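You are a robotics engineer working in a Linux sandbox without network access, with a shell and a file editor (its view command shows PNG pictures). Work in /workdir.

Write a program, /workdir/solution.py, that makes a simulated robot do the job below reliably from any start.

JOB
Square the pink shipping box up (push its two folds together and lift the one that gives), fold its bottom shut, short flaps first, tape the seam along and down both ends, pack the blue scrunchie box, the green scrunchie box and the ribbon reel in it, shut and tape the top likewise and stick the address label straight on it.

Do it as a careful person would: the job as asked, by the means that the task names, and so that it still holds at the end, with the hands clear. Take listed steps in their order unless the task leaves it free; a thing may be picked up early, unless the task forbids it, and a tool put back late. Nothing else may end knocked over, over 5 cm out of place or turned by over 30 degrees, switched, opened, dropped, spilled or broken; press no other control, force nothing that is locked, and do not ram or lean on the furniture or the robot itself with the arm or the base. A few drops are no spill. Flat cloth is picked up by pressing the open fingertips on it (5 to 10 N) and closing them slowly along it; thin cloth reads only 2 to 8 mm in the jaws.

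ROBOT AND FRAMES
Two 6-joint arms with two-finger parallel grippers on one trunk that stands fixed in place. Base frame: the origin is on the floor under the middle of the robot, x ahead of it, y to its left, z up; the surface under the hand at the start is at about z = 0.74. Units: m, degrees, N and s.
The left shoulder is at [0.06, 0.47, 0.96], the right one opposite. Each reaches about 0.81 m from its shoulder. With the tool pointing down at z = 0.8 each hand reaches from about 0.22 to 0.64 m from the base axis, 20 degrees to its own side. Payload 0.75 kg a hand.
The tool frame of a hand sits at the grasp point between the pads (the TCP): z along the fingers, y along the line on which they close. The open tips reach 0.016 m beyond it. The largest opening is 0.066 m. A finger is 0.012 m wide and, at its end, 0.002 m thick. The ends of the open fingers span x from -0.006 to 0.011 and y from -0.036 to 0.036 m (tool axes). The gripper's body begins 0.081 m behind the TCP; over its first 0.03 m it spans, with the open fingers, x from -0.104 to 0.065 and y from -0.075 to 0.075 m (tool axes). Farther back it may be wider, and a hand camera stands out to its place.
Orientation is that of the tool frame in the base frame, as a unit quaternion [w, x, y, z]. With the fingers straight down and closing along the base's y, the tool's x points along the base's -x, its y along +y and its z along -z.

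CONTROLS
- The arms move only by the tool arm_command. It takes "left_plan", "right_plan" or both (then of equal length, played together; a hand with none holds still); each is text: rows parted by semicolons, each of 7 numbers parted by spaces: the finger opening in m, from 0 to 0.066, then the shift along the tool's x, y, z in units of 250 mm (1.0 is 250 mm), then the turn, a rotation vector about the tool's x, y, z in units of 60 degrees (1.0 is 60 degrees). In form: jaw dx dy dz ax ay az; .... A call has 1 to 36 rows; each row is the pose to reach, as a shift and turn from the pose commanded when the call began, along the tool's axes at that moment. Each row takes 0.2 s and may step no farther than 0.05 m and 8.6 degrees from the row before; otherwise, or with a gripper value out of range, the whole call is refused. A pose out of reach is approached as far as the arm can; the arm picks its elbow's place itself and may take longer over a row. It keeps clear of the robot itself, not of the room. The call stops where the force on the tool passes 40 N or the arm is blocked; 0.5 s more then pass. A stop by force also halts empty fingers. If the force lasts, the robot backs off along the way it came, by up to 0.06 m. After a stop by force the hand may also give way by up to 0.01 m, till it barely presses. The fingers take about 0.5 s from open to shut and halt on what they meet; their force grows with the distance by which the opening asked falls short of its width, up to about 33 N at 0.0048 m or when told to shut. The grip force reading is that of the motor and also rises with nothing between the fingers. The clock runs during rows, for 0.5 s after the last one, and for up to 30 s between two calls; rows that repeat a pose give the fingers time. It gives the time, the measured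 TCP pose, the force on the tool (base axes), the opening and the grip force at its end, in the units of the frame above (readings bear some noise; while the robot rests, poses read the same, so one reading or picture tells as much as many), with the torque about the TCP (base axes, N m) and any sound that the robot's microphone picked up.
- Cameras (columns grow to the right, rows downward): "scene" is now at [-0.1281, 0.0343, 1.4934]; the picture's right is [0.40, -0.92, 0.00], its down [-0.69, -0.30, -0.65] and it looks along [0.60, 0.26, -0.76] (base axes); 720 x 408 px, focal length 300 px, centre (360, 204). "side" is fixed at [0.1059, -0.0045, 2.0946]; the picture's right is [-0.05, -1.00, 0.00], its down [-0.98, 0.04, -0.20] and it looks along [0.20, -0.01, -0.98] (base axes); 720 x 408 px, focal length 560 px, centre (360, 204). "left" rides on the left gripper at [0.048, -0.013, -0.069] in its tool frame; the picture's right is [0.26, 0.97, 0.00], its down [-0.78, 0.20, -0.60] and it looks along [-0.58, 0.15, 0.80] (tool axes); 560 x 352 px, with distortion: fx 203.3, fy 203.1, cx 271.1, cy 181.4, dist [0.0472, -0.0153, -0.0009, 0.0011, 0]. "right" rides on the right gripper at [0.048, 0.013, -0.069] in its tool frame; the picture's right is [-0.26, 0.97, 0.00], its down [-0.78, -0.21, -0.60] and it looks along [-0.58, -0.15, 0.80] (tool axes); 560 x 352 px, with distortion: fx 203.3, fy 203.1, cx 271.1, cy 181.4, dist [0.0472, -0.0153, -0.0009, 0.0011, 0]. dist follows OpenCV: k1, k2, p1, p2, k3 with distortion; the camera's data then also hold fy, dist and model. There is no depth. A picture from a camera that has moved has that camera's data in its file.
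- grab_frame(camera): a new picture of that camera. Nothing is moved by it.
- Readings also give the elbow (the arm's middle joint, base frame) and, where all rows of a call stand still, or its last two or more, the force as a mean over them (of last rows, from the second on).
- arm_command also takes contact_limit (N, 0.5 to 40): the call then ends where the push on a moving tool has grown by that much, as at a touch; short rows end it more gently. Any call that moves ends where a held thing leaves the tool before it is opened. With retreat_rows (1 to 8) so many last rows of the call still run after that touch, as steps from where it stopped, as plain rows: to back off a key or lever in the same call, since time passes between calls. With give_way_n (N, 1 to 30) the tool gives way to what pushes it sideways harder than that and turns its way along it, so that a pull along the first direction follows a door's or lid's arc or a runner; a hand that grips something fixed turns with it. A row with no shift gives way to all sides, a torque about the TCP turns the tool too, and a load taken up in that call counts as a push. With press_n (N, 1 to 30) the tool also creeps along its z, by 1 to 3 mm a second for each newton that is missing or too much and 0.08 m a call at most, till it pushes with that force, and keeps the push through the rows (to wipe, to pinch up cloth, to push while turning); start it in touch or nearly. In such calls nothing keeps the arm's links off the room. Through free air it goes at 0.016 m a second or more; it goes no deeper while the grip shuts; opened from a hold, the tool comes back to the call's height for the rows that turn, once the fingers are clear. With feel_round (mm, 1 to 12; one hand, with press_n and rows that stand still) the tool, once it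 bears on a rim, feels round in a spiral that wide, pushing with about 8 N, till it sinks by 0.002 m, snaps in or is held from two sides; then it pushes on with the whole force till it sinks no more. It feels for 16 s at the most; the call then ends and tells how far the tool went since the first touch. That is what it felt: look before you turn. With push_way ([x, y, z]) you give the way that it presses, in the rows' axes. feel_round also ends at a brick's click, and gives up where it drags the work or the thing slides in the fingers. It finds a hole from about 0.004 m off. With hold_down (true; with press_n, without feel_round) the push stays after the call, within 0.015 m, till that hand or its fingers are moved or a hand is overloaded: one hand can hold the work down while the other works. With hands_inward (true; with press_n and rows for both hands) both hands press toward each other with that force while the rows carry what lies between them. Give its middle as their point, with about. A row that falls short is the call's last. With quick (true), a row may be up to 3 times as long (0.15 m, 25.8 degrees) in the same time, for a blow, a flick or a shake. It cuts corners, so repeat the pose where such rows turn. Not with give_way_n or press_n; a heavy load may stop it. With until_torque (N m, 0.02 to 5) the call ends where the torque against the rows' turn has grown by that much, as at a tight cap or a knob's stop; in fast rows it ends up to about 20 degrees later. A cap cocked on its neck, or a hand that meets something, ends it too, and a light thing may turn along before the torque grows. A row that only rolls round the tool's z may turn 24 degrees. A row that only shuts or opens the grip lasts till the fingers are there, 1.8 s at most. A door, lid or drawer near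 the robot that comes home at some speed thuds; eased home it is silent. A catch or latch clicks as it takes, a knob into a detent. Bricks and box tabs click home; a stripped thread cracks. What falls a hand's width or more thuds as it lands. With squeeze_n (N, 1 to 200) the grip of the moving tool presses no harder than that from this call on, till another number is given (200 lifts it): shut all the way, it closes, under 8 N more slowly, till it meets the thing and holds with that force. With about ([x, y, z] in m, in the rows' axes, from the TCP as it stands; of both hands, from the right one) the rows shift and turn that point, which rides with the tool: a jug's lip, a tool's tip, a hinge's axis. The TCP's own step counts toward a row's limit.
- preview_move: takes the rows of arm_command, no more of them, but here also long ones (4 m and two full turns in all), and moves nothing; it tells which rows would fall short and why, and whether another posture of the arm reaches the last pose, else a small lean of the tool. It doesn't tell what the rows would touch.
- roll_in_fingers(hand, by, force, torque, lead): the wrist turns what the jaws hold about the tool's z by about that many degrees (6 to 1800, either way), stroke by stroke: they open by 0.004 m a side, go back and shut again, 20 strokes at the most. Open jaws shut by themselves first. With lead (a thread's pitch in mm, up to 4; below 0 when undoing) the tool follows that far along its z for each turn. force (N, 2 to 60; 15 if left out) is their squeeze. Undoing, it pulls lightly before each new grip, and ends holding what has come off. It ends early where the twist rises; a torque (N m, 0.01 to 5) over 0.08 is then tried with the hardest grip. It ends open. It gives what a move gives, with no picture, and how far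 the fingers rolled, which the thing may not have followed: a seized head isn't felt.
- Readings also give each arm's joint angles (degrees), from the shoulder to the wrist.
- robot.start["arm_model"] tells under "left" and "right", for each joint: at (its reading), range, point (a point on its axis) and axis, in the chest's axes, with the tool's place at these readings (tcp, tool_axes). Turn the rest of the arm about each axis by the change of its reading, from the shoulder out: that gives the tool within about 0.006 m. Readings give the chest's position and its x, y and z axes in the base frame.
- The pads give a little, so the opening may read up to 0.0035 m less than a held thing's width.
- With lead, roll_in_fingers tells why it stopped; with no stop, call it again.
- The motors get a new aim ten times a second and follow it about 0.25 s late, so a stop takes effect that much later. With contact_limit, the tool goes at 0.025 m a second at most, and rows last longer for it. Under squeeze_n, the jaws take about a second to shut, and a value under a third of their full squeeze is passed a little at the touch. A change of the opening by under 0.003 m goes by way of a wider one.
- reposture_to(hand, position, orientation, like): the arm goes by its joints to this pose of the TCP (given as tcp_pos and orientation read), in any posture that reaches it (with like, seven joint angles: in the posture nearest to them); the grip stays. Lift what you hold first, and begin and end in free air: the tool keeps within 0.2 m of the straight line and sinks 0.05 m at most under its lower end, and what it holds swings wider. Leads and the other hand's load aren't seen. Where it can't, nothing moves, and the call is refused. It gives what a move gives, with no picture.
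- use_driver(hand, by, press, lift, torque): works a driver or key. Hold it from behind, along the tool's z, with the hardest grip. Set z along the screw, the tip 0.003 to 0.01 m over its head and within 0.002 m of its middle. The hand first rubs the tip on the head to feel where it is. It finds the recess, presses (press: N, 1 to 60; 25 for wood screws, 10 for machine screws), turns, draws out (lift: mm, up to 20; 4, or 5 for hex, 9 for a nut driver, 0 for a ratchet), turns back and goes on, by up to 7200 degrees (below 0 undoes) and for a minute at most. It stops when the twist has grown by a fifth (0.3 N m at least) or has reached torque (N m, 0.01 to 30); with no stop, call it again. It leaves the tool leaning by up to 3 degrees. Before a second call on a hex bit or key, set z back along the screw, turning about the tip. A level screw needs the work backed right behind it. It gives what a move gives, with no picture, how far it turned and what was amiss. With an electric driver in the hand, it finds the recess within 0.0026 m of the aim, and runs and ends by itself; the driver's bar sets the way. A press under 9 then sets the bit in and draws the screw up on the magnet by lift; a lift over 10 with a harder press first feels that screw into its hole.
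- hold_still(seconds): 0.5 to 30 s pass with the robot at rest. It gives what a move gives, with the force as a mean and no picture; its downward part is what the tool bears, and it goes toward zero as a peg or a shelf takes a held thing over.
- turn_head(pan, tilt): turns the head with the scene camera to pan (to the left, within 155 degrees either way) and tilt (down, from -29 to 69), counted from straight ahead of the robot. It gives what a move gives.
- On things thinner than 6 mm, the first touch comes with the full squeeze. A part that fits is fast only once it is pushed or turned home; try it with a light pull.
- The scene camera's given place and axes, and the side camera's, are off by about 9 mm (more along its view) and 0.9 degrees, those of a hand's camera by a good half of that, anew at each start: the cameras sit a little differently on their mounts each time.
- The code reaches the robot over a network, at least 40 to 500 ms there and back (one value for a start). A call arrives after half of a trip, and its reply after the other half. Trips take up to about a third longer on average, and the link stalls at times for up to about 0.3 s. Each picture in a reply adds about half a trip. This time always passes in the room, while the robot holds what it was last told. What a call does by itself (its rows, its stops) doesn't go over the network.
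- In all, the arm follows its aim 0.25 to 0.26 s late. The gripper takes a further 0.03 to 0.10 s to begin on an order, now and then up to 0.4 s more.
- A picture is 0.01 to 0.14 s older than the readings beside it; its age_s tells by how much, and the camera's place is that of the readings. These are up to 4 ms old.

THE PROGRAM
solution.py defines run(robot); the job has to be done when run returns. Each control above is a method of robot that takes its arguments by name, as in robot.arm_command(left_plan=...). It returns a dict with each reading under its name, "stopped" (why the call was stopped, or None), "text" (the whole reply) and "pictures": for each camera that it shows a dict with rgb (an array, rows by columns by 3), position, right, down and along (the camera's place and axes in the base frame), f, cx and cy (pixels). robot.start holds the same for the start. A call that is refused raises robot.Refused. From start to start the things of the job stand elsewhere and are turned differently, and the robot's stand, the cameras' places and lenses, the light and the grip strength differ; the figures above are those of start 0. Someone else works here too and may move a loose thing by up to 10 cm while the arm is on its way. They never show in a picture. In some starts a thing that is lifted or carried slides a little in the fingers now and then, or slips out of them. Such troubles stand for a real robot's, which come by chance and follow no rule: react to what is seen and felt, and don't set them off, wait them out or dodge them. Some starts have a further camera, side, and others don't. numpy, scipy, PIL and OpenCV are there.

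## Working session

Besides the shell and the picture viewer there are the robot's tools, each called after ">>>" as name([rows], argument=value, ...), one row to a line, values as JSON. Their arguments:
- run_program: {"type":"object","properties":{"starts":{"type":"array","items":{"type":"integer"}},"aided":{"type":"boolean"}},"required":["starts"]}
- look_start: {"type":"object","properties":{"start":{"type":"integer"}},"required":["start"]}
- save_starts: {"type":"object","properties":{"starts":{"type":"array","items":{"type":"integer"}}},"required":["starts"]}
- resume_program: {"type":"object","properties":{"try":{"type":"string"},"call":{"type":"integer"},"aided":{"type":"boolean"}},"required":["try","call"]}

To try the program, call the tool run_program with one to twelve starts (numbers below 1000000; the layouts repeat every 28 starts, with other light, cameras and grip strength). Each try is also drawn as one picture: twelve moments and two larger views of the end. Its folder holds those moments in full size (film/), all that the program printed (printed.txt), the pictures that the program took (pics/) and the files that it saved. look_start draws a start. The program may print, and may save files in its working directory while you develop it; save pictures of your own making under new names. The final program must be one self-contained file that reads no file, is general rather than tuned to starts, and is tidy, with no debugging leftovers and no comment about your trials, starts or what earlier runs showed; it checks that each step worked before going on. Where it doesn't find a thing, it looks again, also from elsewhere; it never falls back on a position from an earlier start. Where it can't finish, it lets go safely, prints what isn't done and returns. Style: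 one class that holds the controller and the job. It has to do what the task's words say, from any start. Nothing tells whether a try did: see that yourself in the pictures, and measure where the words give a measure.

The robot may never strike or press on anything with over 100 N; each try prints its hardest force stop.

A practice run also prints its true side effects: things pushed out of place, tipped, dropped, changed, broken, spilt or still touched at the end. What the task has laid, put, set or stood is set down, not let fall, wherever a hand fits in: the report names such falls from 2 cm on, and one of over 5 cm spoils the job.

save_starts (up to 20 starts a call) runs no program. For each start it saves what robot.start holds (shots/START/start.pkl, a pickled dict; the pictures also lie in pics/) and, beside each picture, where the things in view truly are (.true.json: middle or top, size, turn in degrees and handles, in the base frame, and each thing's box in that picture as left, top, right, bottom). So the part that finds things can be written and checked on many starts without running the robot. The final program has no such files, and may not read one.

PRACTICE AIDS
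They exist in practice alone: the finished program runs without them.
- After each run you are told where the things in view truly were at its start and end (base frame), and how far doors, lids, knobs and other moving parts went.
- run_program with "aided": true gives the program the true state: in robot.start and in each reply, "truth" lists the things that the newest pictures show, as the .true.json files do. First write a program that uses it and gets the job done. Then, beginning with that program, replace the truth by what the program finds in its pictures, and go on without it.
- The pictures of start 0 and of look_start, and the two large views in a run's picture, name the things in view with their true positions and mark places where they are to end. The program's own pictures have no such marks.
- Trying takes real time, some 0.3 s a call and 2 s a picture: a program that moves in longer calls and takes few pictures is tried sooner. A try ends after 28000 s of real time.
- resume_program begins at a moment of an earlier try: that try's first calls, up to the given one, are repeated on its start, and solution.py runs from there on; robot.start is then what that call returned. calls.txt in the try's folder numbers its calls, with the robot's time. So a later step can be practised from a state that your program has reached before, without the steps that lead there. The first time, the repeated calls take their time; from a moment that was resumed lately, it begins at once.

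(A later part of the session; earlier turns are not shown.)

```bash
cd /workdir/dev; cat p0_head.py; cat dbg.py lab.py e46.py e44.py; cat ../mk.sh
```

```text
"""Squares, tapes, packs and labels the pink shipping box."""
import re
from functools import lru_cache, partial
from itertools import product

import cv2
import numpy as np
from scipy.ndimage import map_coordinates
from scipy.spatial.transform import Rotation

HANDS = ("left", "right")
TABLE = 0.74
UP = np.array([0.0, 0.0, 1.0])
FREE = np.zeros(3)  # no push
OPEN = 0.066
TIP = np.array([0.0035, 0.0, 0.016])  # the fingers' end in the tool frame

# Arms: six joints (waist, shoulder, elbow, forearm roll, wrist pitch, wrist roll), in degrees.
SHOULDER = {"left": np.array([0.06, 0.47, 0.96]), "right": np.array([0.06, -0.47, 0.96])}
MIRROR = {"left": -1, "right": 1}
JOINT_LOW = np.array([-175.0, -104, 2, -175, -105, -175])
JOINT_HIGH = np.array([175.0, 70, 178, 175, 126, 175])
FLANGE = np.array([[0.0, 0, 1], [0, 1, 0], [-1, 0, 0]])
SAG = np.array([0, 0.2, 0.08, 0.55, 0.5, 0])  # degrees per N m
GIVE = np.array([0.33, 0.16, 0.08, 0.6, 0.52, 1.0])  # degrees per N m of a push with the tool
DRAG = np.array([0.2, 0.62, 0.55, 0.28, 0.34, 0.27])  # degrees by which a moving joint trails
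DRAG_PER_LOAD = np.array([0, 0.08, 0, 0, 0, 0])


class Failed(Exception):
    """A step did not work."""


class Unreachable(Failed):
    """A pose lies beyond an arm's reach."""


def vec(*parts):
    return np.array(parts, float)


def unit(v):
    v = np.asarray(v, float)
    return v / np.linalg.norm(v, axis=-1, keepdims=True)


def sin(deg):
    return np.sin(np.radians(deg))


def cos(deg):
    return np.cos(np.radians(deg))


def wrap(deg, period=360):
    return (deg + period / 2) % period - period / 2


def heading(deg):
    return vec(cos(deg), sin(deg), 0)


def bearing(v):
    return float(np.degrees(np.arctan2(v[1], v[0])))


def rx(deg):
    return np.array([[1, 0, 0], [0, cos(deg), -sin(deg)], [0, sin(deg), cos(deg)]])


def ry(deg):
    return np.array([[cos(deg), 0, sin(deg)], [0, 1, 0], [-sin(deg), 0, cos(deg)]])


def rz(deg):
    return np.array([[cos(deg), -sin(deg), 0], [sin(deg), cos(deg), 0], [0, 0, 1]])


def turned(rotvec):
    """Rotation matrix of a rotation vector in degrees."""
    return cv2.Rodrigues(np.radians(np.asarray(rotvec, float)))[0]


def turn_of(matrix):
    """Rotation vector, in degrees, of a rotation matrix."""
    return Rotation.from_matrix(matrix).as_rotvec(degrees=True)


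def tool(z, x=None, y=None):
    """Tool axes with the fingers along z and the x or the y axis as near as may be to the one given."""
    z = unit(z)
    if x is None:
        x = np.cross(y, z)
    x = unit(x - z * (z @ x))
    return np.column_stack([x, np.cross(z, x), z])


def blend(a, b, t):
    """The pose a fraction t of the way from pose a to pose b."""
    return a[0] + t * (b[0] - a[0]), a[1] @ turned(t * turn_of(a[1].T @ b[1]))


def links(hand, q):
    """Tool position and axes, elbow, wrist and joint axes of an arm."""
    side = MIRROR[hand]
    waist = rz(side * q[0])
    elbow = SHOULDER[hand] + waist @ ry(q[1]) @ vec(0.06, 0, 0.3)
    forearm = waist @ ry(q[1] + q[2] - 90)
    wrist = elbow + 0.3 * forearm[:, 0]
    pitched = forearm @ rx(side * q[3]) @ ry(q[4])
    axes = [side * UP, waist[:, 1], waist[:, 1], side * forearm[:, 0], pitched[:, 1], side * pitched[:, 0]]
    return wrist + 0.2 * pitched[:, 0], pitched @ rx(side * q[5]) @ FLANGE, elbow, wrist, np.array(axes)


def forward(hand, q):
    return links(hand, q)[:2]


def inverse(hand, p, R, like=None):
    """Joint angles for a tool pose (the solution nearest to like), or None beyond the arm's reach."""
    side, upper, fore = MIRROR[hand], np.hypot(0.06, 0.3), 0.3
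    w = p - 0.2 * R[:, 2] - SHOULDER[hand]
    d = np.linalg.norm(w)
    if not 0.05 < d < upper + fore - 2e-4:
        return None
    rise = np.degrees(np.arcsin(w[2] / d))
    q2 = 78.69 - rise - np.degrees(np.arccos((upper**2 + d * d - fore**2) / (2 * upper * d)))
    pitch = np.degrees(np.arccos((fore**2 + d * d - upper**2) / (2 * fore * d))) - rise
    m = (rz(bearing(w)) @ ry(pitch)).T @ R @ FLANGE.T
    q4, q6 = side * bearing((-m[2, 0], m[1, 0])), side * bearing((m[0, 2], m[0, 1]))
    q = vec(side * bearing(w), q2, pitch - q2 + 90, q4, np.degrees(np.arccos(np.clip(m[0, 0], -1, 1))), q6)
    if like is None:
        return q
    flipped = vec(*q[:3], wrap(q4 + 180), -q[4], wrap(q6 + 180))
    return min(q, flipped, key=lambda option: np.linalg.norm(option - like))


def within_limits(q, margin=0):
    return bool(np.all((q >= JOINT_LOW + margin) & (q <= JOINT_HIGH - margin)))


@lru_cache(maxsize=None)
def hand_points(hand, jaw):
    """Points on the hand's surface, in the tool frame."""
    def grid(x, y, z, *counts):
        return [*product(*(np.linspace(*span, count) for span, count in zip((x, y, z), counts)))]

    sections = ((0.016, -0.002, 0.009, 0.002), (0.0, -0.007, 0.013, 0.008), (-0.02, -0.016, 0.019, 0.017),
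                (-0.045, -0.033, 0.027, 0.026), (-0.07, -0.025, 0.025, 0.026))
    fingers = [(x, side * (jaw / 2 + y), z) for side in (-1, 1) for z, x0, x1, thick in sections for x in (x0, x1) for y in (0, thick)]
    camera = 0.013 * MIRROR[hand]
    return np.array(fingers + grid((-0.025, 0.022), (-0.075, 0.075), (-0.104, -0.081), 2, 7, 2)
                    + grid((-0.04, 0.025), (-0.028, 0.028), (-0.23, -0.104), 2, 2, 5)
                    + grid((-0.112, -0.05), (-0.022, 0.022), (-0.14, -0.095), 3, 2, 2)
                    + grid((0.035, 0.065), (camera - 0.012, camera + 0.012), (-0.09, -0.069), 2, 2, 2))


def gap_to(wall, points):
    """Distances of points from an upright block given as x, y, yaw, length, width and top; below 0 inside it."""
    x, y, yaw, length, width, top = wall
    beyond = np.abs((points - vec(x, y, 0)) @ rz(yaw)) - vec(length / 2, width / 2, top)
    return np.linalg.norm(np.maximum(beyond, 0), axis=-1) + np.minimum(beyond.max(-1), 0)


def joint_loads(hand, q, carried=None):
    """Torque of gravity on each joint; carried begins with a held thing's mass and its middle in the tool frame."""
    p, R, elbow, wrist, axes = links(hand, q)
    shoulder = SHOULDER[hand]
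    masses = [(0.79, shoulder + 0.65 * (elbow - shoulder), 1), (0.73, elbow + 0.63 * (wrist - elbow), 2),
              (0.8, wrist + R @ vec(-0.005, 0, 0.08), 5)]
    if carried:
        masses.append((carried[0], p + R @ carried[1], 5))
    pivots = np.array([shoulder, shoulder, elbow, wrist, wrist, wrist])
    loads = np.zeros(6)
    for mass, middle, last in masses:
        arm = middle - pivots
        loads[:last + 1] += (9.81 * mass * (arm[:, 0] * axes[:, 1] - arm[:, 1] * axes[:, 0]))[:last + 1]
    return loads



def joint_efforts(hand, q, force, point):
    """Torque that each joint needs to push with this force at a point given in the tool frame."""
    p, R, elbow, wrist, axes = links(hand, q)
    pivots = np.array([SHOULDER[hand], SHOULDER[hand], elbow, wrist, wrist, wrist])
    return (np.cross(p + R @ point - pivots, force) * axes).sum(1)


import pickle, time, os, builtins
_LOG=[]
def log(*a):
    if not _LOG: _LOG.append(open('log.txt','w'))
    builtins.print(*a,file=_LOG[0],flush=True)
def f3(v): return '['+' '.join('%.3f'%x for x in v)+']'
def f1(v): return '['+' '.join('%.1f'%x for x in v)+']'
def f0(v): return '['+' '.join('%.0f'%x for x in v)+']'
class Counted:
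    def __init__(s,r,n=0): s._r=r; s.n=n; s.start=r.start; s.Refused=r.Refused; s.truth=r.start.get('truth'); s.known={}; s.take(s.truth,0)
    def take(s,truth,t):
        for x in truth or []:
            k=x['name']
            if k=='scrunchie box':
                near=[n for n in s.known if n.startswith(k)]; 
                if len(near)<2 and all(np.linalg.norm(vec(*s.known[n]['centre'])-x['centre'])>0.02 for n in near): k+=str(len(near))
                else: k=min(near,key=lambda n:np.linalg.norm(vec(*s.known[n]['centre'])-x['centre']))
            s.known[k]=x|{'t':t}
    def __getattr__(s,k):
        f=getattr(s._r,k)
        def g(**kw):
            s.n+=1
            try: o=f(**kw); s.reply=o
            except s.Refused as ex: log('#%d REFUSED'%s.n,k,str(ex)[:200]); raise
            if 'truth' in o: s.truth=o['truth']; s.take(s.truth,o.get('t'))
            return o
        return g
class Dev(Packer):
    verbose=False
    def send(s,rows,options):
        ok=Packer.send(s,rows,options); s.trace(rows[0],ok)
        with open('forces.pkl','ab') as f:
            for h in rows[0]: pickle.dump(dict(n=s.robot.n,h=h,ok=ok,sent=s.sent[h],q=s.read_joints(h),aim=s.joints[h],off=s.offset[h],way=s.way[h],F=s.last[h+'_wrist_force'],T=s.last[h+'_torque'],w=s.width(h),carried=s.carried[h]),f)
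        return ok
    def trace(s,hs,ok=True):
        r=s.last
        extra=[l for l in r['text'].split('\n') if l and not l.startswith(('t:','left_','right_','chest','head','left joints','right joints','truth','stops so far'))]
        for h in hs if s.verbose or not ok else ():
            p,R=s.aim(h); p2,R2=s.here(h)
            log('#%d t%.0f'%(s.robot.n,r['t']),h[0],f3(p),'e',f1((p2-p)*1e3),f1(turn_of(R2@R.T)),'F',f0(r[h+'_wrist_force']),'w%.1f'%(1e3*r[h+'_gripper_width']),'q',f0(s.read_joints(h)))
        if extra: log('   #%d >>'%s.robot.n,' | '.join(extra)[:200])
    def look(s,camera):
        v=Packer.look(s,camera)
        pickle.dump(dict(name=camera,pic=s.robot.reply['pictures'][camera],joints=v.joints,error=s.error[camera].copy(),grey=v.grey,truth=s.robot.truth,known=s.robot.known,t=s.last['t'],things=dict(s.things),box=s.box,tools={h:s.here(h) for h in HANDS}),open('view_%03d_%s.pkl'%(s.robot.n,camera),'wb'))
        return v
    def snap(s,*cams):
        for c in cams: r=s.robot.grab_frame(camera=c)
    def T(s,name):
        l=[t for t in s.robot.truth or [] if t['name']==name]; return l[0] if l else None
    def info(s,tag='',cam=None):
        if cam: s.snap(cam)
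        o=[]
        for t in s.robot.truth or []:
            n=t['name']
            if n=='pink shipping box': o.append('BOX %s yaw %s tilt %s'%(f3(t['centre']),t['yaw'],t['tilt']))
            elif n.startswith('pink') and 'now' in t: o.append('%s=%g'%(n.split()[3][0].upper()+n.split()[4][0],t['now']+0.0)) if abs(t['now'])>0.15 and n[-9:] not in('back wall','ight wall') else None
        log('   #%d'%s.robot.n,tag,' '.join(sorted(o,key=lambda x:(len(x)<12,x[1],x))))
    def note(s,tag):
        s.info('%s t%.0f short %s %s'%(tag,s.last['t'],f0(s.short('left')*1e3),f0(s.short('right')*1e3)))
    def save(s,name,text=''):
        log('==',name,'call',s.robot.n,text)
        pickle.dump((s.robot.n,{k:v for k,v in s.__dict__.items() if k not in('robot','last')}|{'_truth':s.robot.truth,'_known':s.robot.known}),open('ck_%s.pkl'%name,'wb'))
    def err(s,*names):
        K=s.robot.known; o=[]
        for n in names or s.things:
            p=s.things[n]
            c=[t for k,t in K.items() if k.startswith({'flat box':'pink shipping box','reel':'ribbon reel','gun':'red tape gun','label':'address label'}.get(n,'scrunchie box')) and (n!='flat box' or k=='pink shipping box')]
            if not c: continue
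            t=min(c,key=lambda t:np.linalg.norm(vec(*t['centre'][:2])-p[:2])); q=vec(*t['centre'][:2])+(0.075*heading(t['yaw'])[:2] if n=='flat box' else 0)
            o.append('%s %s %.1f'%(n,f0(1e3*(p[:2]-q)),0 if n=='reel' else wrap(p[2]-t['yaw'],90)))
        log('   ERR',' | '.join(o))
    def remove(s,name,*a):
        log('remove',name,f3(s.things[name]),a[0],a[1][1:],f3(a[2]),'t%.0f'%s.last['t']); Packer.remove(s,name,*a)
    def confirm(s,name,view):
        ok=Packer.confirm(s,name,view); ok or log('confirm',name,ok); return ok
    def see_box(s,shape,guess,spread,cameras=('scene',)):
        V=[]; lk=s.look; s.look=lambda c:V.append(lk(c)) or V[-1]
        try: x=Packer.see_box(s,shape,guess,spread,cameras)
        finally: del s.look
        _,sd,ag=fit([(v,pink,shape) for v in V],x,spread,(2,))
        s.info('box %s %s ag %s'%(f3(x[:2]),f1(x[2:]),f0(ag*100))); return x
    def tbox(s):
        b=s.T('pink shipping box')
        if not b: return None
        return vec(*b['centre'])+(-1 if s.upright else 1)*0.0765*heading(b['yaw']+90),heading(b['yaw']),heading(b['yaw']+90),b['yaw']
    def gun_note(s,slip,agree,placed):
        g=s.T('red tape gun'); c,e,n=s.frame(); F=np.array([e,n,UP])
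        log('   gun slip %.1f'%slip[0],f0(1e3*slip[1:]),'ag',f0(100*agree),g and ('model-true %s fit-true %s tilt %s'%(*(f0(1e3*F@(placed(vec(0,0,.769),x)-g['centre'])) for x in(0*slip,slip)),g['tilt'])))
    def roll_note(s):
        c,e,n=s.frame(); F=np.array([e,n,UP]); at=lambda P:F@(P[0]+P[1]@s.contact['right']-c-0.003*UP); t=s.tbox()
        log('   #%d roll aim'%s.robot.n,f0(1e3*at(s.aim('right'))[::2]),'at',f0(1e3*at(s.here('right'))),'w%.1f'%(1e3*s.width('right')),'F',f0(F@s.last['right_wrist_force']),'L',f0(1e3*F@s.short('left')),'%.0f'%s.last['left_wrist_force'][2],t and 'box %s %.0f'%(f0(1e3*F[:2]@(t[0]-c)),t[3]),' '.join(s.heard))
    def tape_note(s,parts):
        n=s.frame()[2]; log('   tape',*('%s %s'%(k,''.join('%d'%min(9,10*v.share(amber,np.array([p+a*n for a in(-.005,0,.005)])).mean()) for p in l)) for k,(v,l) in parts.items()))
    def items_note(s):
        t=s.tbox()
        if t: log('   items',*('%s %s %.0f/%.0f'%(x['name'][:3],f0(1e3*np.array([t[1],t[2],UP])@(x['centre']-t[0]*(1,1,0))),wrap(x['yaw']-t[3]-90,180),x['tilt']) for x in s.robot.truth if x['name'] in('scrunchie box','ribbon reel') and np.linalg.norm(x['centre']-t[0])<0.12))
    def label_note(s,tag):
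        t=s.T('address label'); u=s.T('label feeder'); b=s.tbox()
        log('   #%d'%s.robot.n,tag,'e',f0(1e3*s.short('left')),'w%.1f'%(1e3*s.width('left')),t and (t['centre'],wrap(t['yaw']+90,180),t['tilt'],t['foot_top_z']),u and (u['centre'][:2],u['yaw']),b and b[3])
    def persist(s,step,hands=HANDS,tries=4):
        def logged(k):
            try: return step(k)
            except Failed as ex:
                import traceback; log('FAILED #%d t%.0f'%(s.robot.n,s.last['t']),ex,' < '.join('%s:%d'%(f.name,f.lineno) for f in traceback.extract_tb(ex.__traceback__)[:0:-1][:3])); s.snap('scene')
                if DRY: raise RuntimeError
                raise
        return Packer.persist(s,logged,hands,min(tries,TRIES))
    def do(s,a=0,b=99):
        if not a: s.last=s.robot.turn_head(pan=-5,tilt=52); s.park(*HANDS)
        for k,(name,step) in list(enumerate(s.steps()))[a:b]:
            s.persist(step); s.save('s%d'%(k+1),'%s t%.0f'%(name,s.last['t']))
            if not k: s.err()
TRIES=2
def begin(robot,ck=None):
    s=Dev(Counted(robot))
    if ck:
        n,d=pickle.load(open('/workdir/runs/%s/ck_%s.pkl'%ck,'rb')); s.robot.n=n; s.__dict__.update(d); s.robot.known=d['_known']|s.robot.known
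    return s

DRY=bool(os.environ.get('DRY'))
if DRY:
    Dev.sees_flat=lambda s,h:True; Dev.see_box=lambda s,sh,g,*a:vec(*g); Dev.calibrate=lambda s,k:s.take_stock(); Dev.confirm=lambda s,n,v:True
    Dev.clasp=lambda s,h,a,b:s.grip(h,0) or True; Dev.carry=lambda s,h,n,t,w,**o:s.go(**{h:w},**o)
    _sv=Packer.survey; Dev.survey=lambda s,*n,**k:_sv(s,*n) if not s.things else None
    _k=[0]
    def _span(s): _k[0]+=1; return 0.3-0.006*_k[0] if 'flat box' in s.things else 0.217
    Dev.span=_span; _tm=Packer.tape_missing; Dev.tape_missing=lambda s:_tm(s) and []; _ib=Packer.in_box; Dev.in_box=lambda s,n:_ib(s,n) or True
    Dev.see_label=lambda s,v,m,y,d:(m,y); Dev.see_held_gun=lambda s:None; _sh=Packer.short; Dev.short=lambda s,h:_sh(s,h)*(s.force[h] is FREE or not s.force[h].any())
    _sd=Packer.send
    def _send(s,rows,o):
        for h in rows[0]:
            worst=min((s.room(h,*forward(h,r[h][1]),r[h][3],('box','flat box','table')),i) for i,r in enumerate(rows))
            if worst[0]<0.002:
                import inspect; p,R=forward(h,rows[worst[1]][h][1]); W=s.walls; near=min(W,key=lambda k:1 if k in('box','flat box','table') else min(gap_to(w,p+hand_points(h,rows[worst[1]][h][3])@R.T).min() for w in W[k]))
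                log('TIGHT',h,near,'%.0f'%(1e3*worst[0]),f3(p),[f.function for f in inspect.stack()[2:7] if f.function not in('go','move','travel','both','logged','persist')])
        return _sd(s,rows,o)
    Dev.send=_send

def run(robot):
    import traceback
    try: main(robot)
    except Exception as ex:
        if DRY: raise
        log('CRASH',repr(ex),' < '.join('%s:%d'%(f.name,f.lineno) for f in traceback.extract_tb(ex.__traceback__)[::-1]))
class Lab(Dev):
    def ready(s):
        s.survey("label"); seen=s.things["label"]; s.jaw["left"]=0.02
        s.bring(left=(vec(*seen[:2], 0.9) - 0.085 * heading(seen[2]), tool(0.2 * heading(seen[2]) - UP, x=-heading(seen[2]))))
        s.confirm("label", s.look("left")); s.err('label'); s.L=s.things['label']
        s.bring(left=s.P(-0.07,up=0.03)); s.go(left=[s.P(-0.05)],speed=.08); s.learn('left'); s.snap('scene')
    def true(s):
        t=s.T('address label'); u=s.T('label feeder')
        if u: s.L=vec(*(vec(*u['centre'][:2])-0.053*heading(u['yaw']+90)[:2]),u['yaw']+90)
    def P(s,f,pitch=15,yaw=0,roll=0,up=0.0,out=0.0,side=0.0,pull=0.0,lift=0.0,aside=0.0,swing=0):
        """tips at f when flat; turned about the tips"""
        h=heading(s.L[2]+yaw); z=cos(pitch)*h-sin(pitch)*UP; R=tool(z,x=heading(s.L[2]+yaw+90))@rz(roll)@ry(swing)
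        tip=vec(*s.L[:2],0.8155+up)+f*heading(s.L[2])+side*heading(s.L[2]+90)
        return tip-out*z-R@TIP,R,None,-pull*z+lift*UP+aside*heading(s.L[2]+90)
    def rep(s,tag):
        t=s.T('address label'); u=s.T('label feeder'); h=heading(s.L[2]); F=np.array([h,heading(s.L[2]+90),UP])
        if not t or not u: log(tag,'unseen'); return False
        d=vec(*t['centre'])-u['centre']
        log('#%d'%s.robot.n,tag,'e',f0(1e3*F@s.short('left')),'F',f0(F@s.last['left_wrist_force']),'T',f0(100*F@s.last['left_torque']),'w%.1f'%(1e3*s.width('left')),'lab',f0(1e3*F@d),wrap(t['yaw']-u['yaw'],180),t['tilt'],'fd',u['centre'],u['yaw'],u['tilt'])
        return abs(wrap(t['yaw']-u['yaw'],180))>3 or t['tilt']>u['tilt']+4 or abs(np.linalg.norm(d[:2])-0.0535)>0.004
    def seq(s,*ways,**k):
        for w in ways:
            ok=s.go(left=[s.P(**(k|w))],speed=.04,turn=15)
            if s.rep(' '.join('%s=%g'%x for x in w.items())) and not DRY: log('FREE'); s.free=True; raise Done
            if not ok: return None
class Done(Exception): pass
def lab(robot,ck=None):
    s=begin(robot,ck); s.__class__=Lab; return s
def main(robot):
    s=lab(robot,CK)
    try: trial(s)
    except Done: s.snap('left')

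CK=('069_start20','a')
def trial(s):
    k=dict(f=-.014,side=.0127)
    s.true(); s.seq(dict(f=-.045),{},side=.0127,f=-.014); s.grip('left',0); s.rep('shut')
    for i in range(3): s.wait(4); s.seq({},**k)
    s.seq(dict(up=.008),**k)
    for i in range(2): s.wait(4); s.seq(dict(up=.008),**k)
    s.seq(*[dict(roll=a) for a in (0,10,0,-10,0,20,0,-20,0,30,0,-30,0)],**k)
    s.snap('left')
def main(robot): begin(robot).do()
#!/bin/bash
# mk.sh eN.py : development build
cd /workdir/dev; cat p0_head.py p1_see.py p2_ctl.py p3_look.py p4_items.py p5_open.py p6_box.py p7_tape.py p8_pack.py p9_job.py dbg.py "$@" > ../solution.py; python3 -c "import ast;ast.parse(open('/workdir/solution.py').read())"
```

```bash
cd /workdir; cat runs/076*/log.txt | cut -c1-220; echo; cat runs/077*/log.txt | cut -c1-220; grep -n "def label" -A22 dev/p1_see.py; grep -n "^THINGS" -B2 -A22 dev/p1_see.py; cat dev/dry.py
```

```text
#48 f=-0.0075 e [1 -1 1] F [-6 5 5] T [-2 -21 14] w20.0 lab [-53 0 39] 0.0 0 fd [0.542, 0.167, 0.777] -93.0 0
#49 shut e [1 -1 -2] F [-7 5 5] T [9 8 -22] w0.2 lab [-53 0 41] 0.0 0 fd [0.542, 0.167, 0.777] -93.0 0
#50 pitch=25 e [1 -1 -2] F [2 -2 -10] T [11 -22 -16] w0.2 lab [-53 0 43] 0.0 0 fd [0.542, 0.167, 0.777] -93.0 0
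#51 pitch=35 e [0 -0 -2] F [2 -3 -10] T [17 -12 -10] w0.5 lab [-53 0 44] 0.0 0 fd [0.542, 0.167, 0.777] -93.0 0
#52 pitch=50 e [0 -0 -2] F [-0 -2 -7] T [26 -3 -4] w0.2 lab [-53 0 46] 0.0 0 fd [0.542, 0.167, 0.777] -93.0 0
#53 pitch=30 e [0 -1 -1] F [8 -4 0] T [-3 14 -27] w0.0 lab [-53 0 44] 0.0 0 fd [0.542, 0.167, 0.777] -93.0 0
#54 pitch=15 e [-0 -1 -2] F [3 1 4] T [10 20 11] w0.0 lab [-53 0 41] 0.0 0 fd [0.542, 0.167, 0.777] -93.0 0
#56 f=-0.014 side=0.0127 e [0 0 0] F [5 -6 -9] T [-2 22 -3] w20.0 lab [-53 0 38] 0.0 0 fd [0.542, 0.167, 0.777] -93.0 0
#57 shut e [0 1 -0] F [8 -8 -6] T [4 1 8] w0.2 lab [-53 0 41] 0.0 0 fd [0.542, 0.167, 0.777] -93.0 0
#58 roll=10 e [0 1 1] F [4 -3 -0] T [-14 15 11] w0.2 lab [-53 0 43] 0.0 0 fd [0.542, 0.167, 0.777] -93.0 0
#59 roll=20 e [1 0 1] F [2 -1 4] T [-23 18 5] w0.7 lab [-53 -1 45] 0.0 0 fd [0.542, 0.167, 0.777] -93.0 0
#60 roll=0 e [0 3 -1] F [2 -3 -3] T [-1 -21 12] w0.2 lab [-60 4 48] 1.0 53 fd [0.542, 0.167, 0.777] -93.0 0
FREE

#48 f=-0.045 e [-1 0 -1] F [1 -3 3] T [-4 22 -3] w20.0 lab [-53 0 39] 0.0 0 fd [0.542, 0.167, 0.777] -93.0 0
#49  e [1 -0 0] F [-6 5 5] T [3 -15 13] w20.0 lab [-53 0 39] 0.0 0 fd [0.542, 0.167, 0.777] -93.0 0
#50 shut e [2 -1 -1] F [-6 3 6] T [3 28 -2] w0.2 lab [-53 0 41] 0.0 0 fd [0.542, 0.167, 0.777] -93.0 0
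#52  e [2 -1 -1] F [-6 2 6] T [-2 24 2] w0.2 lab [-53 0 41] 0.0 0 fd [0.542, 0.167, 0.777] -93.0 0
#54  e [2 -1 -1] F [-6 2 6] T [0 16 0] w0.2 lab [-53 0 41] 0.0 0 fd [0.542, 0.167, 0.777] -93.0 0
#56  e [2 -1 -1] F [-5 2 6] T [2 17 0] w0.2 lab [-53 0 41] 0.0 0 fd [0.542, 0.167, 0.777] -93.0 0
#57 up=0.008 e [0 0 -8] F [13 -13 -19] T [1 3 -6] w0.2 lab [-53 1 41] 0.0 0 fd [0.541, 0.167, 0.777] -94.0 0
#59 up=0.008 e [-1 2 -8] F [11 -9 -18] T [-1 -12 -13] w0.2 lab [-53 2 41] 0.0 0 fd [0.54, 0.168, 0.777] -95.0 0
#61 up=0.008 e [-1 3 -8] F [10 -7 -16] T [4 -6 -16] w0.2 lab [-53 2 41] 0.0 0 fd [0.539, 0.169, 0.777] -95.0 0
#62 roll=0 e [-1 3 -1] F [-17 12 10] T [7 24 -13] w0.2 lab [-53 2 41] 0.0 0 fd [0.539, 0.169, 0.777] -95.0 0
#63 roll=10 e [-1 3 -0] F [-16 10 8] T [-9 -11 8] w0.5 lab [-53 1 43] 0.0 0 fd [0.539, 0.169, 0.777] -95.0 0
#64 roll=0 e [1 -0 1] F [-3 2 -1] T [2 -22 4] w0.2 lab [-54 0 48] 0.0 41 fd [0.539, 0.169, 0.777] -95.0 0
FREE
89:def label(place):
90-    return [brick(*place[:3], 0.06, 0.076, 0.0003, 0.8157)]
91-
92-
93-def gun_handle(place):
94-    x, y, _ = vec(*place[:2], 0) - 0.089 * heading(place[2]) - 0.017 * heading(place[2] + 90)
95-    return [brick(x, y, place[2], 0.128, 0.021, 0.023, 0.7575)]
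96-
97-
98-def gun_roll(place):
99-    x, y, _ = vec(*place[:2], 0) + 0.035 * heading(place[2]) + 0.008 * heading(place[2] + 90)
100-    return [drum(x, y, 0.0535, 0.048, 0.745)]
101-
102-
103-# ---------------------------------------------------------------------- pictures
104-
105-
106-def ramp(x, low, high):
107-    return np.clip((x - low) / (high - low), 0, 1)
108-
109-
110-def pink(r, b, light):
111-    return ramp(r, 0.17, 0.3) * ramp(r, 0.95, 0.8) * ramp(b, -0.17, -0.07) * ramp(b, 0.45, 0.33) * ramp(light, 0.1, 0.2)
321-ROLLER = np.array([0.138, -0.058, 0.769])
322-# For each thing: how to search for it (layers, region, yaws, least score) and the parts to fit.
323:THINGS = {
324-    "flat box": ([(pink, 0.75, patch(0.36, 0.246))], (0.22, 0.62, -0.5, 0.12), range(-140, -39, 5), 0.45,
325-                 [(pink, lambda place: flat_top(*place[:3]))]),
326-    "blue box": ([(blue, 0.764, patch(0.11, 0.06))], (0.18, 0.68, -0.4, 0.38), range(0, 180, 10), 0.3, [(blue, scrunchie_box)]),
327-    "green box": ([(green, 0.764, patch(0.11, 0.06))], (0.18, 0.68, -0.4, 0.38), range(0, 180, 10), 0.3, [(green, scrunchie_box)]),
328-    "reel": ([(purple, 0.76, patch(0.05, 0.05))], (0.18, 0.68, -0.4, 0.38), [0], 0.25, [(purple, ribbon)]),
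329-    "gun": ([(red, 0.775, patch(0.13, 0.026, -0.089, -0.017)), (red, 0.795, patch(0.055, 0.055, 0.035, 0.008)),
330-             (amber, 0.793, patch(0.06, 0.06, 0.035, 0.008, -0.5, 1))], (0.28, 0.62, -0.72, -0.28), range(-30, 55, 4), 0.3,
331-            [(red, gun_handle), (amber, gun_roll)]),
332-    "label": ([(white, 0.816, patch(0.06, 0.076)), (dark, 0.816, patch(0.06, 0.076, 0, 0, 0, 1)),
333-               (dark, 0.815, patch(0.05, 0.1, 0.07, 0, 1, 0))], (0.3, 0.7, -0.1, 0.33), range(-50, 55, 5), 0.45, [(white, label)]),
334-}
335-
336-
337-def on_edges(solids, samples):
338-    corners = np.vstack(solids)
339-    a, b = corners[samples[:, 0].astype(int)], corners[samples[:, 1].astype(int)]
340-    return a + samples[:, 2:3] * (b - a)
341-
342-
343-def fit(terms, guess, spread, reaches=(12, 6, 3, 2), cameras=None, others=()):
344-    """Moves some numbers, each within about its spread, till outlines lie on the edges in pictures.
345-    Each term is a view, a hue and a function that makes solids of the numbers; cameras, if given, sets the views'
"""dry.py START [RUN CK]: runs ../solution.py on an ideal robot (frozen pictures and truth), to catch errors"""
import sys,pickle,runpy,os,numpy as np,json,glob
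from scipy.spatial.transform import Rotation
os.environ['DRY']='1'; os.makedirs('/workdir/tmp/dry',exist_ok=True); os.chdir('/workdir/tmp/dry'); G=runpy.run_path('/workdir/solution.py')
S=pickle.load(open('/workdir/shots/%d/start.pkl'%(int(sys.argv[1])%28),'rb')); H=G['HANDS']
sys.path.insert(0,'/workdir/dev'); from layouts import things
class M:
    class Refused(Exception): pass
    def __init__(s):
        s.off={h:np.zeros(6) for h in H}; s.t=0; s.truth=things(int(sys.argv[1])%28); s.pics=S['pictures']
        s.q={h:np.delete(S[h+'_joint angles'],2) for h in H}; s.pose={h:G['forward'](h,s.q[h]) for h in H}; s.jaw={h:0.066 for h in H}
        if len(sys.argv)>2:
            n,d=pickle.load(open('/workdir/runs/%s/ck_%s.pkl'%tuple(sys.argv[2:4]),'rb'))
            s.pose=dict(d['sent']); s.q={h:d['joints'][h].copy() for h in H}; s.jaw=dict(d['jaw']); s.truth=d['_truth']
            f=[x for x in sorted(glob.glob('/workdir/runs/%s/view_*_scene.pkl'%sys.argv[2])) if int(x[-13:-10])<=n+3]
            if f: s.pics=dict(s.pics,scene=pickle.load(open(f[-1],'rb'))['pic'])
        s.start=s.rep()
    def rep(s):
        r={'t':s.t,'stopped':None,'text':'','truth':s.truth}
        for h in H:
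            p,R=s.pose[h]; q=G['inverse'](h,p,R,s.q[h])
            if q is None: print('ROBOT CANNOT REACH',h,p); q=s.q[h]
            s.q[h]=q; q=q+G['SAG']*G['joint_loads'](h,q); p,R=G['forward'](h,q); x,y,z,w=Rotation.from_matrix(R).as_quat()
            r.update({h+'_tcp_pos':list(p),h+'_orientation':[w,x,y,z],h+'_joint angles':list(np.insert(q,2,0)),h+'_gripper_width':max(s.jaw[h],float(os.environ.get('W',0))),h+'_wrist_force':[0,0,0],h+'_grip_force':0,h+'_torque':[0,0,0]})
        return r
    def grab_frame(s,camera): return {'pictures':{camera:s.pics.get(camera,s.pics['scene'])},'text':'','stopped':None,'truth':s.truth}
    def arm_command(s,left_plan=None,right_plan=None,**k):
        for h,pl in(('left',left_plan),('right',right_plan)):
            if not pl: continue
            p,R=s.pose[h]; rows=np.array([[float(x) for x in r.split()] for r in pl.split(';')])
            for r in rows:
                s.pose[h]=(p+R@r[1:4]*0.25,R@G['turned'](r[4:]*60)); s.jaw[h]=r[0]; q=s.q[h]; s.rep()
                if np.abs(s.q[h]-q).max()>25: print('JOINT JUMP',h,q.round(),s.q[h].round())
        s.t+=0.2*len(rows)+0.5; return s.rep()
    def reposture_to(s,hand,position,orientation,like):
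        w,x,y,z=orientation; s.pose[hand]=(np.array(position),Rotation.from_quat([x,y,z,w]).as_matrix()); s.q[hand]=np.delete(like,2); s.t+=2; return s.rep()
    def __getattr__(s,k): return lambda **kw:s.rep()
m=M(); G['run'](m); print('dry ok, t %.0f'%m.t)
```

```bash
cd /workdir/dev; cat v12.py; cat v11.py | head -30; cat layouts.py; cat all.sh; cat p6_box.py
```

```text
from v0 import *
from layouts import things
exec(open('p2_ctl.py').read()+open('p3_look.py').read()+open('p4_items.py').read()+open('p5_open.py').read())
exec(open('v11.py').read().split('\n',3)[3].split("if __name__")[0])
ims=[]
for i in range(28):
    s=setup(i); im,add=top(s,i); add((210,210,210)); moves=[]; t=time.time()
    def rem(name,hand,g,spot,end): moves.append(name[0]+hand[0]+'%d/%d/%d'%(g[1][0],g[2],end[2])); s.put_on_map(name,spot)
    def sl(h,g): moves.append('S%d'%len(h)); s.put_on_map('flat box',g)
    s.remove=rem; s.slide_flat=sl; s.clear_table(); s.place_flat(); g=s.things['flat box']
    print(i,' '.join(moves),[n[0] for n in ITEMS if s.in_the_way(n,s.things[n])],'%.0f'%(max(-99,1e3*s.room_to_open(g))),'%.2f %.2f %.0f'%tuple(g),'%.0fs'%(time.time()-t),end=' | ')
    add(); ims.append(im)
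tile(ims,5)
from v0 import *
from layouts import things
exec(open('p2_ctl.py').read()+open('p3_look.py').read()+open('p4_items.py').read())
def setup(i):
    class R: start=pickle.load(open(f'../shots/{i}/start.pkl','rb'))
    s=Packer(R); v=View('scene',R.start['pictures']['scene']); v.grey=np.median(v.table_grey(),0)
    s.look=lambda c:v; s.take_stock(); return s
def top(s,i,S=330):
    im=np.full((int(0.55*S),int(1.1*S),3),255,np.uint8); px=lambda p:(int((0.42-p[1])*S),int((0.72-p[0])*S))
    cv2.line(im,px((s.edges[0],1)),px((s.edges[0],-1)),(150,150,150)); cv2.line(im,px((0,s.edges[1])),px((1,s.edges[1])),(150,150,150)); cv2.line(im,px((0,.05)),px((1,.05)),(200,230,200))
    cv2.putText(im,str(i),(3,15),0,0.55,(0,0,0),2); cv2.rectangle(im,(0,0),im.shape[1::-1],(0,0,0),2)
    def add(col=None):
        for n in s.things:
            for w in s.walls[n]: cv2.polylines(im,[np.array([px(p) for p in brick(*w[:5],0)[[0,2,6,4]]])],True,col or {'blue box':(255,0,0),'green box':(0,150,0),'reel':(150,0,100),'flat box':(200,0,255)}.get(n,(60,60,60)),1,cv2.LINE_AA)
    return im,add
if __name__=='__main__':
  ims=[]
  for i in range(28):
    s=setup(i); im,add=top(s,i); add((210,210,210)); moves=[]; t=time.time()
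    def rem(name,hand,g,spot,end): moves.append(name[0]+hand[0]+'%d/%d/%d'%(g[1],g[2],end[2])); s.put_on_map(name,spot)
    s.remove=rem; s.clear_table(); add(); ims.append(im)
    print(i,' '.join(moves),[n for n in ITEMS if s.in_the_way(n,s.things[n])],'%.1f'%(time.time()-t),end=' | ')
  tile(ims,5)
import json,glob,numpy as np,cv2
def things(i):
    out={}
    for f in glob.glob('/workdir/shots/%d/pics/*.true.json'%i):
        d=json.load(open(f)); d=d if isinstance(d,list) else d.get('things',d)
        for t in d:
            k=t['name']+(str(t['centre']) if t['name']=='scrunchie box' else '')
            out[k]=t
    return list(out.values())
if __name__=='__main__':
    S=330; tiles=[]
    for i in range(28):
        im=np.full((int(0.75*S),int(1.15*S),3),255,np.uint8)
        px=lambda p:(int((0.45-p[1])*S),int((0.9-p[0])*S))
        def rect(c,sz,yaw,col):
            e=np.array([np.cos(np.radians(yaw)),np.sin(np.radians(yaw))]);n=np.array([-e[1],e[0]])
            P=[np.array(c[:2])+a*e*sz[0]/2+b*n*sz[1]/2 for a,b in((1,1),(1,-1),(-1,-1),(-1,1))]
            cv2.polylines(im,[np.array([px(p) for p in P])],True,col,1,cv2.LINE_AA)
        for x in(0.2,0.4,0.6,0.8): cv2.line(im,px((x,1)),px((x,-1)),(225,225,225))
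        for y in(-.6,-.4,-0.2,0,0.2,.4): cv2.line(im,px((0,y)),px((1,y)),(225,225,225) if y else (150,150,150))
        for t in things(i):
            n=t['name']
            if n=='pink shipping box':
                e=np.array([np.cos(np.radians(t['yaw'])),np.sin(np.radians(t['yaw']))])
                rect(np.array(t['centre'][:2])+0.075*e,(0.36,0.246),t['yaw'],(200,0,255))
            elif 'size' in t and 'centre' in t and 'yaw' in t:
                col={'scrunchie box':(0,150,0),'ribbon reel':(150,0,100),'red tape gun':(0,0,255),'address label':(255,0,0)}.get(n,(80,80,80))
                rect(t['centre'],t['size'],t['yaw'],col)
        cv2.putText(im,str(i),(3,15),0,0.55,(0,0,0),2); cv2.rectangle(im,(0,0),im.shape[1::-1],(0,0,0),2)
        tiles.append(im)
    tiles+= [tiles[0]*0]*2
    cv2.imwrite('/workdir/tmp/a.png',np.vstack([np.hstack(tiles[k:k+5]) for k in range(0,30,5)]))
#!/bin/bash
# all.sh N...: dry runs
for i in "$@"; do echo "-- $i: $(W=0.002 python3 dry.py $i 2>&1 | grep -a 'Unreach\|Error\|Failed\|dry ok\|CANNOT' | grep -av raise | cut -c1-110| tr '\n' '|')"; grep -a "TIGHT\|FAILED" ../tmp/dry/log.txt | grep -av "grip'\|_gun\|label" | awk '$4<-4 || $1=="FAILED"' | cut -c1-150 ; done

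    # ------------------------------------------------------------------ squaring, folding and turning the box

    def short_flap_grips(self, place, over=0.0):
        """Poses of both hands on the upright short flaps of the box as it stands upside down."""
        c, e, t = vec(*place[:2], 0.962 + over), heading(place[2]), heading(place[2] + place[3])
        lean = np.interp(place[3], (27, 100), (20, 0))
        return (c - LONG / 2 * e, tool(sin(lean) * t - cos(lean) * UP, x=-t)), (c + LONG / 2 * e, tool(-UP, x=-t))

    def square(self, attempt):
        """Takes the box by its short flaps and bends its walls so far past square that they spring back to it."""
        if attempt:
            self.see_standing(doubt=2)
        self.jaw.update(left=0.03, right=0.03)
        self.bring(*self.short_flap_grips(self.box, 0.065))
        self.see_standing("scene", *HANDS)
        was = self.box
        self.both([self.short_flap_grips(was, over) for over in (0.05, 0)], speed=0.08)
        self.both([[(None, None, 0.0)] * 2] * 3)
        self.note("gripped %.1f %.1f" % (1e3 * self.width("left"), 1e3 * self.width("right")))
        if not all(0.001 < self.width(hand) < 0.008 for hand in HANDS):
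            raise Failed("the fingers missed the short flaps")
        places = [vec(*(was[:3] + min(1, 1.5 * part) * (SQUARE_PLACE - was[:3])), was[3] + part * (148 - was[3])) for part in np.linspace(0, 1, 7)]
        bent = self.both([self.short_flap_grips(place) for place in places[1:]], turn=30)
        if bent:
            self.wait(2.5 + 8 * attempt)
            self.note("bent")
            self.set_box((*SQUARE_PLACE, 90))
            self.both([self.short_flap_grips((*SQUARE_PLACE, angle)) for angle in (120, 93)], turn=30)
        self.both([[(None, None, 0.03)] * 2] * 3 + [[(self.aim(hand)[0] + 0.06 * UP,) for hand in HANDS]])
        self.see_standing("scene", *HANDS, doubt=2)
        if abs(self.box[3] - 90) > 5:
            raise Failed("the box is not square")

    def fold_short_flaps(self, seconds):
        """Bends both short flaps far into the box and holds them there, so that they stay down."""
        def poses(angle, radius, gap=0.0, push=0.0):
            c, e, n = self.frame()
            pair = []
            for inward in (e, -e):
                lean = np.interp(angle, (90, 150), (25, 8))
                R = tool(sin(lean) * inward - cos(lean) * UP, x=-n)
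                along, out = cos(angle) * UP + sin(angle) * inward, sin(angle) * UP - cos(angle) * inward
                tip = c - CARD * UP - 0.104 * inward + radius * along + (0.005 + gap) * out
                pair.append((tip - R @ TIP, R, 0.0, -push * out))
            return pair

        self.jaw.update(left=0.0, right=0.0)
        self.bring(*poses(0, 0.115, 0.02))
        self.both([poses(0, 0.095, 0.018), poses(0, 0.045, 0.014), poses(0, 0.045)])
        angles = np.linspace(18, 134 if self.upright else 143, 8)
        folded = self.both([poses(angle, np.interp(angle, (90, 143), (0.045, 0.04)), 0, 4) for angle in angles], speed=0.1)
        self.note("bent")
        if folded:
            self.wait(seconds)
            self.both([poses(110, 0.045), poses(85, 0.045), poses(70, 0.045, 0.02)], speed=0.1)
        self.flaps = (0, 80, 0, 80)
        e = self.frame()[1]
        self.go(**{hand: (self.aim(hand)[0] + 0.06 * UP + 0.05 * MIRROR[hand] * e, None, None, FREE) for hand in HANDS})
        self.note("short flaps")
        if not folded:
            raise Failed("the short flaps do not fold")

    def long_flap_grip(self, side, angle, back=0.0):
        """Pose of the left hand on the end of the far (side 1) or near (-1) long flap, folded in by angle."""
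        c, e, n = self.frame()
        out = cos(angle) * UP - side * sin(angle) * n
        R = tool(cos(20) * e - sin(20) * out, x=-out)
        return c + side * SHORT / 2 * n - 0.085 * e + 0.048 * out - back * R[:, 2] - 0.002 * UP, R

    def take_long_flap(self, side):
        self.go(left=[(*self.long_flap_grip(side, 0, 0.05), 0.03), self.long_flap_grip(side, 0)], speed=0.08)
        if not self.clasp("left", 0.001, 0.008):
            raise Failed("the fingers missed a long flap")

    def turn_long_flap(self, side):
        """Folds the held flap most of the way; if it jams, takes it back."""
        for angles in ((15, 30), (45, 60, 73)):
            if not self.go(left=[self.long_flap_grip(side, angle) for angle in angles], turn=25) or np.linalg.norm(self.short("left")) > 0.02:
                self.note("jam")
                self.go(left=[self.long_flap_grip(side, 0)], turn=25)
                raise Failed("a long flap jams")
            self.note("long %d w%.1f" % (angles[-1], 1e3 * self.width("left")))

    def shut(self, attempt):
        """Folds the short flaps, then the long ones, and leaves the left hand holding them down."""
        if attempt:
            self.see_standing(doubt=2)
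        self.fold_short_flaps(24 if self.upright or attempt else 16)
        self.save("g%d" % self.upright)
        p, R = self.long_flap_grip(1, 0, 0.07)
        self.park("right")
        self.jaw.update(left=0.03, right=OPEN)
        self.bring(left=(p + 0.03 * UP, R), raised=True)
        self.see_standing()
        self.take_long_flap(1)
        self.set_box((*TAPING_PLACE, self.box[3]))
        self.carry("left", "box", 0.001, [self.long_flap_grip(1, 0)], speed=0.06, turn=15)
        c, e, n = self.frame()
        level = tool(-UP, x=n)
        self.bring(right=(c + 0.05 * n + 0.14 * UP, level))
        self.see_standing("scene", "right")
        c, e, n = self.frame()
        spot = c - 0.035 * n - level @ TIP
        self.go(right=[(spot + 0.11 * UP,), (spot + 0.04 * UP,)], speed=0.1)
        self.learn("right")
        self.go(right=[(spot - self.short("right") * (1, 1, 0) - 0.009 * UP,)], speed=0.05)
        self.note("pressed")
        self.turn_long_flap(1)
        beyond = spot + 0.04 * e + 0.065 * n
        self.go(right=[(spot + 0.045 * UP,), (beyond + 0.045 * UP,), (beyond + 0.02 * UP,)], speed=0.1)
        self.go(left=[(None, None, 0.012)] * 2 + [self.long_flap_grip(1, 73, 0.06)], speed=0.1)
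        self.go(left=[(*self.long_flap_grip(-1, 0, 0.07), 0.03)], right=[(beyond - 0.001 * UP,)])
        self.take_long_flap(-1)
        self.turn_long_flap(-1)
        self.wait(4)
        self.go(left=[self.long_flap_grip(-1, 57), self.long_flap_grip(-1, 40), (None, None, 0.016), (None, None, 0.016),
                      self.long_flap_grip(-1, 40, 0.06)], turn=30)
        hold, slant = self.seam_hold()
        self.go(left=[(hold - 0.07 * e - 0.025 * n + 0.075 * UP, slant, OPEN), (hold - 0.025 * n + 0.07 * UP,)])
        self.go(left=[(hold - 0.014 * n + 0.04 * UP,), (hold + 0.012 * UP,), (hold,), (hold, None, None, -10 * UP)], speed=0.06)
        self.go(right=[(beyond + 0.04 * UP,), (beyond + 0.08 * UP + 0.05 * e - 0.03 * n, tool(-UP, x=n + 0.6 * e))])
        self.note("held")
        self.flaps = (90,) * 4
        self.set_box(self.box)
        if abs(self.short("left")[2]) > 0.012:
            raise Failed("the long flaps do not lie shut")

    def seam_hold(self):
        """Pose of the open left hand with a fingertip on each shut long flap."""
        c, e, _ = self.frame()
        R = tool(cos(20) * e - sin(20) * UP, x=-UP)
        return c - 0.06 * e + 0.007 * UP - R @ TIP, R

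    def turn_over(self, attempt):
        """Takes the box between both hands by its ends and stands it on its taped bottom."""
        def poses(middle, yaw, roll, gap=-0.002, push=11):
            e, down = heading(yaw), sin(roll) * heading(yaw + 90) - cos(roll) * UP
            pitch = (28 if roll < 90 else 40) * cos(roll)
            axes = [tool(cos(pitch) * inward + sin(pitch) * down, x=down) for inward in (e, -e)]
            return [(middle - (END + 0.0055 * abs(sin(pitch)) + gap) * inward - R @ TIP, R, OPEN, push * inward) for inward, R in zip((e, -e), axes)]

        def carry(way, **options):
            if not self.both(way, **options) or self.span() < LONG - 0.006:
                raise Failed("the box did not stay between the hands")
            self.note("carried %.0f" % (1e3 * self.span()))

        self.see_standing()
        self.jaw.update(dict.fromkeys(HANDS, OPEN))
        self.bring(*poses(self.frame()[0] - 0.02 * UP, self.box[2], 0, 0.05, 0), raised=True)
        self.see_standing()
        start, yaw = self.frame()[0] - 0.062 * UP, self.box[2]
        self.both([poses(start, yaw, 0, gap, 0) for gap in (0.03, 0.012)], speed=0.08)
        self.learn(*HANDS)
        carry([poses(start, yaw, 0, 0, 0), poses(start, yaw, 0), poses(start + 0.02 * UP, yaw, 0)], speed=0.04)
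        high, end = vec(0.36, -0.12, 0.92), vec(*PACKING_PLACE[:2], TABLE + 0.065)
        carry([poses(high, -80, roll) for roll in range(0, 181, 10)] + [poses(end + 0.025 * UP, PACKING_PLACE[2], 180)], speed=0.08, turn=30)
        carry([poses(end - 0.003 * UP, PACKING_PLACE[2], 180)], speed=0.03)
        self.both([poses(end + over * UP, PACKING_PLACE[2], 180, gap, 0) for over, gap in ((0, 0.003), (0, 0.02), (0.08, 0.06))], speed=0.06)
        self.upright, self.flaps = True, (0, 0, 0, 0)
        self.set_box((*PACKING_PLACE, self.box[3]))
        self.park(*HANDS)
        self.see_standing(doubt=1.5)
```

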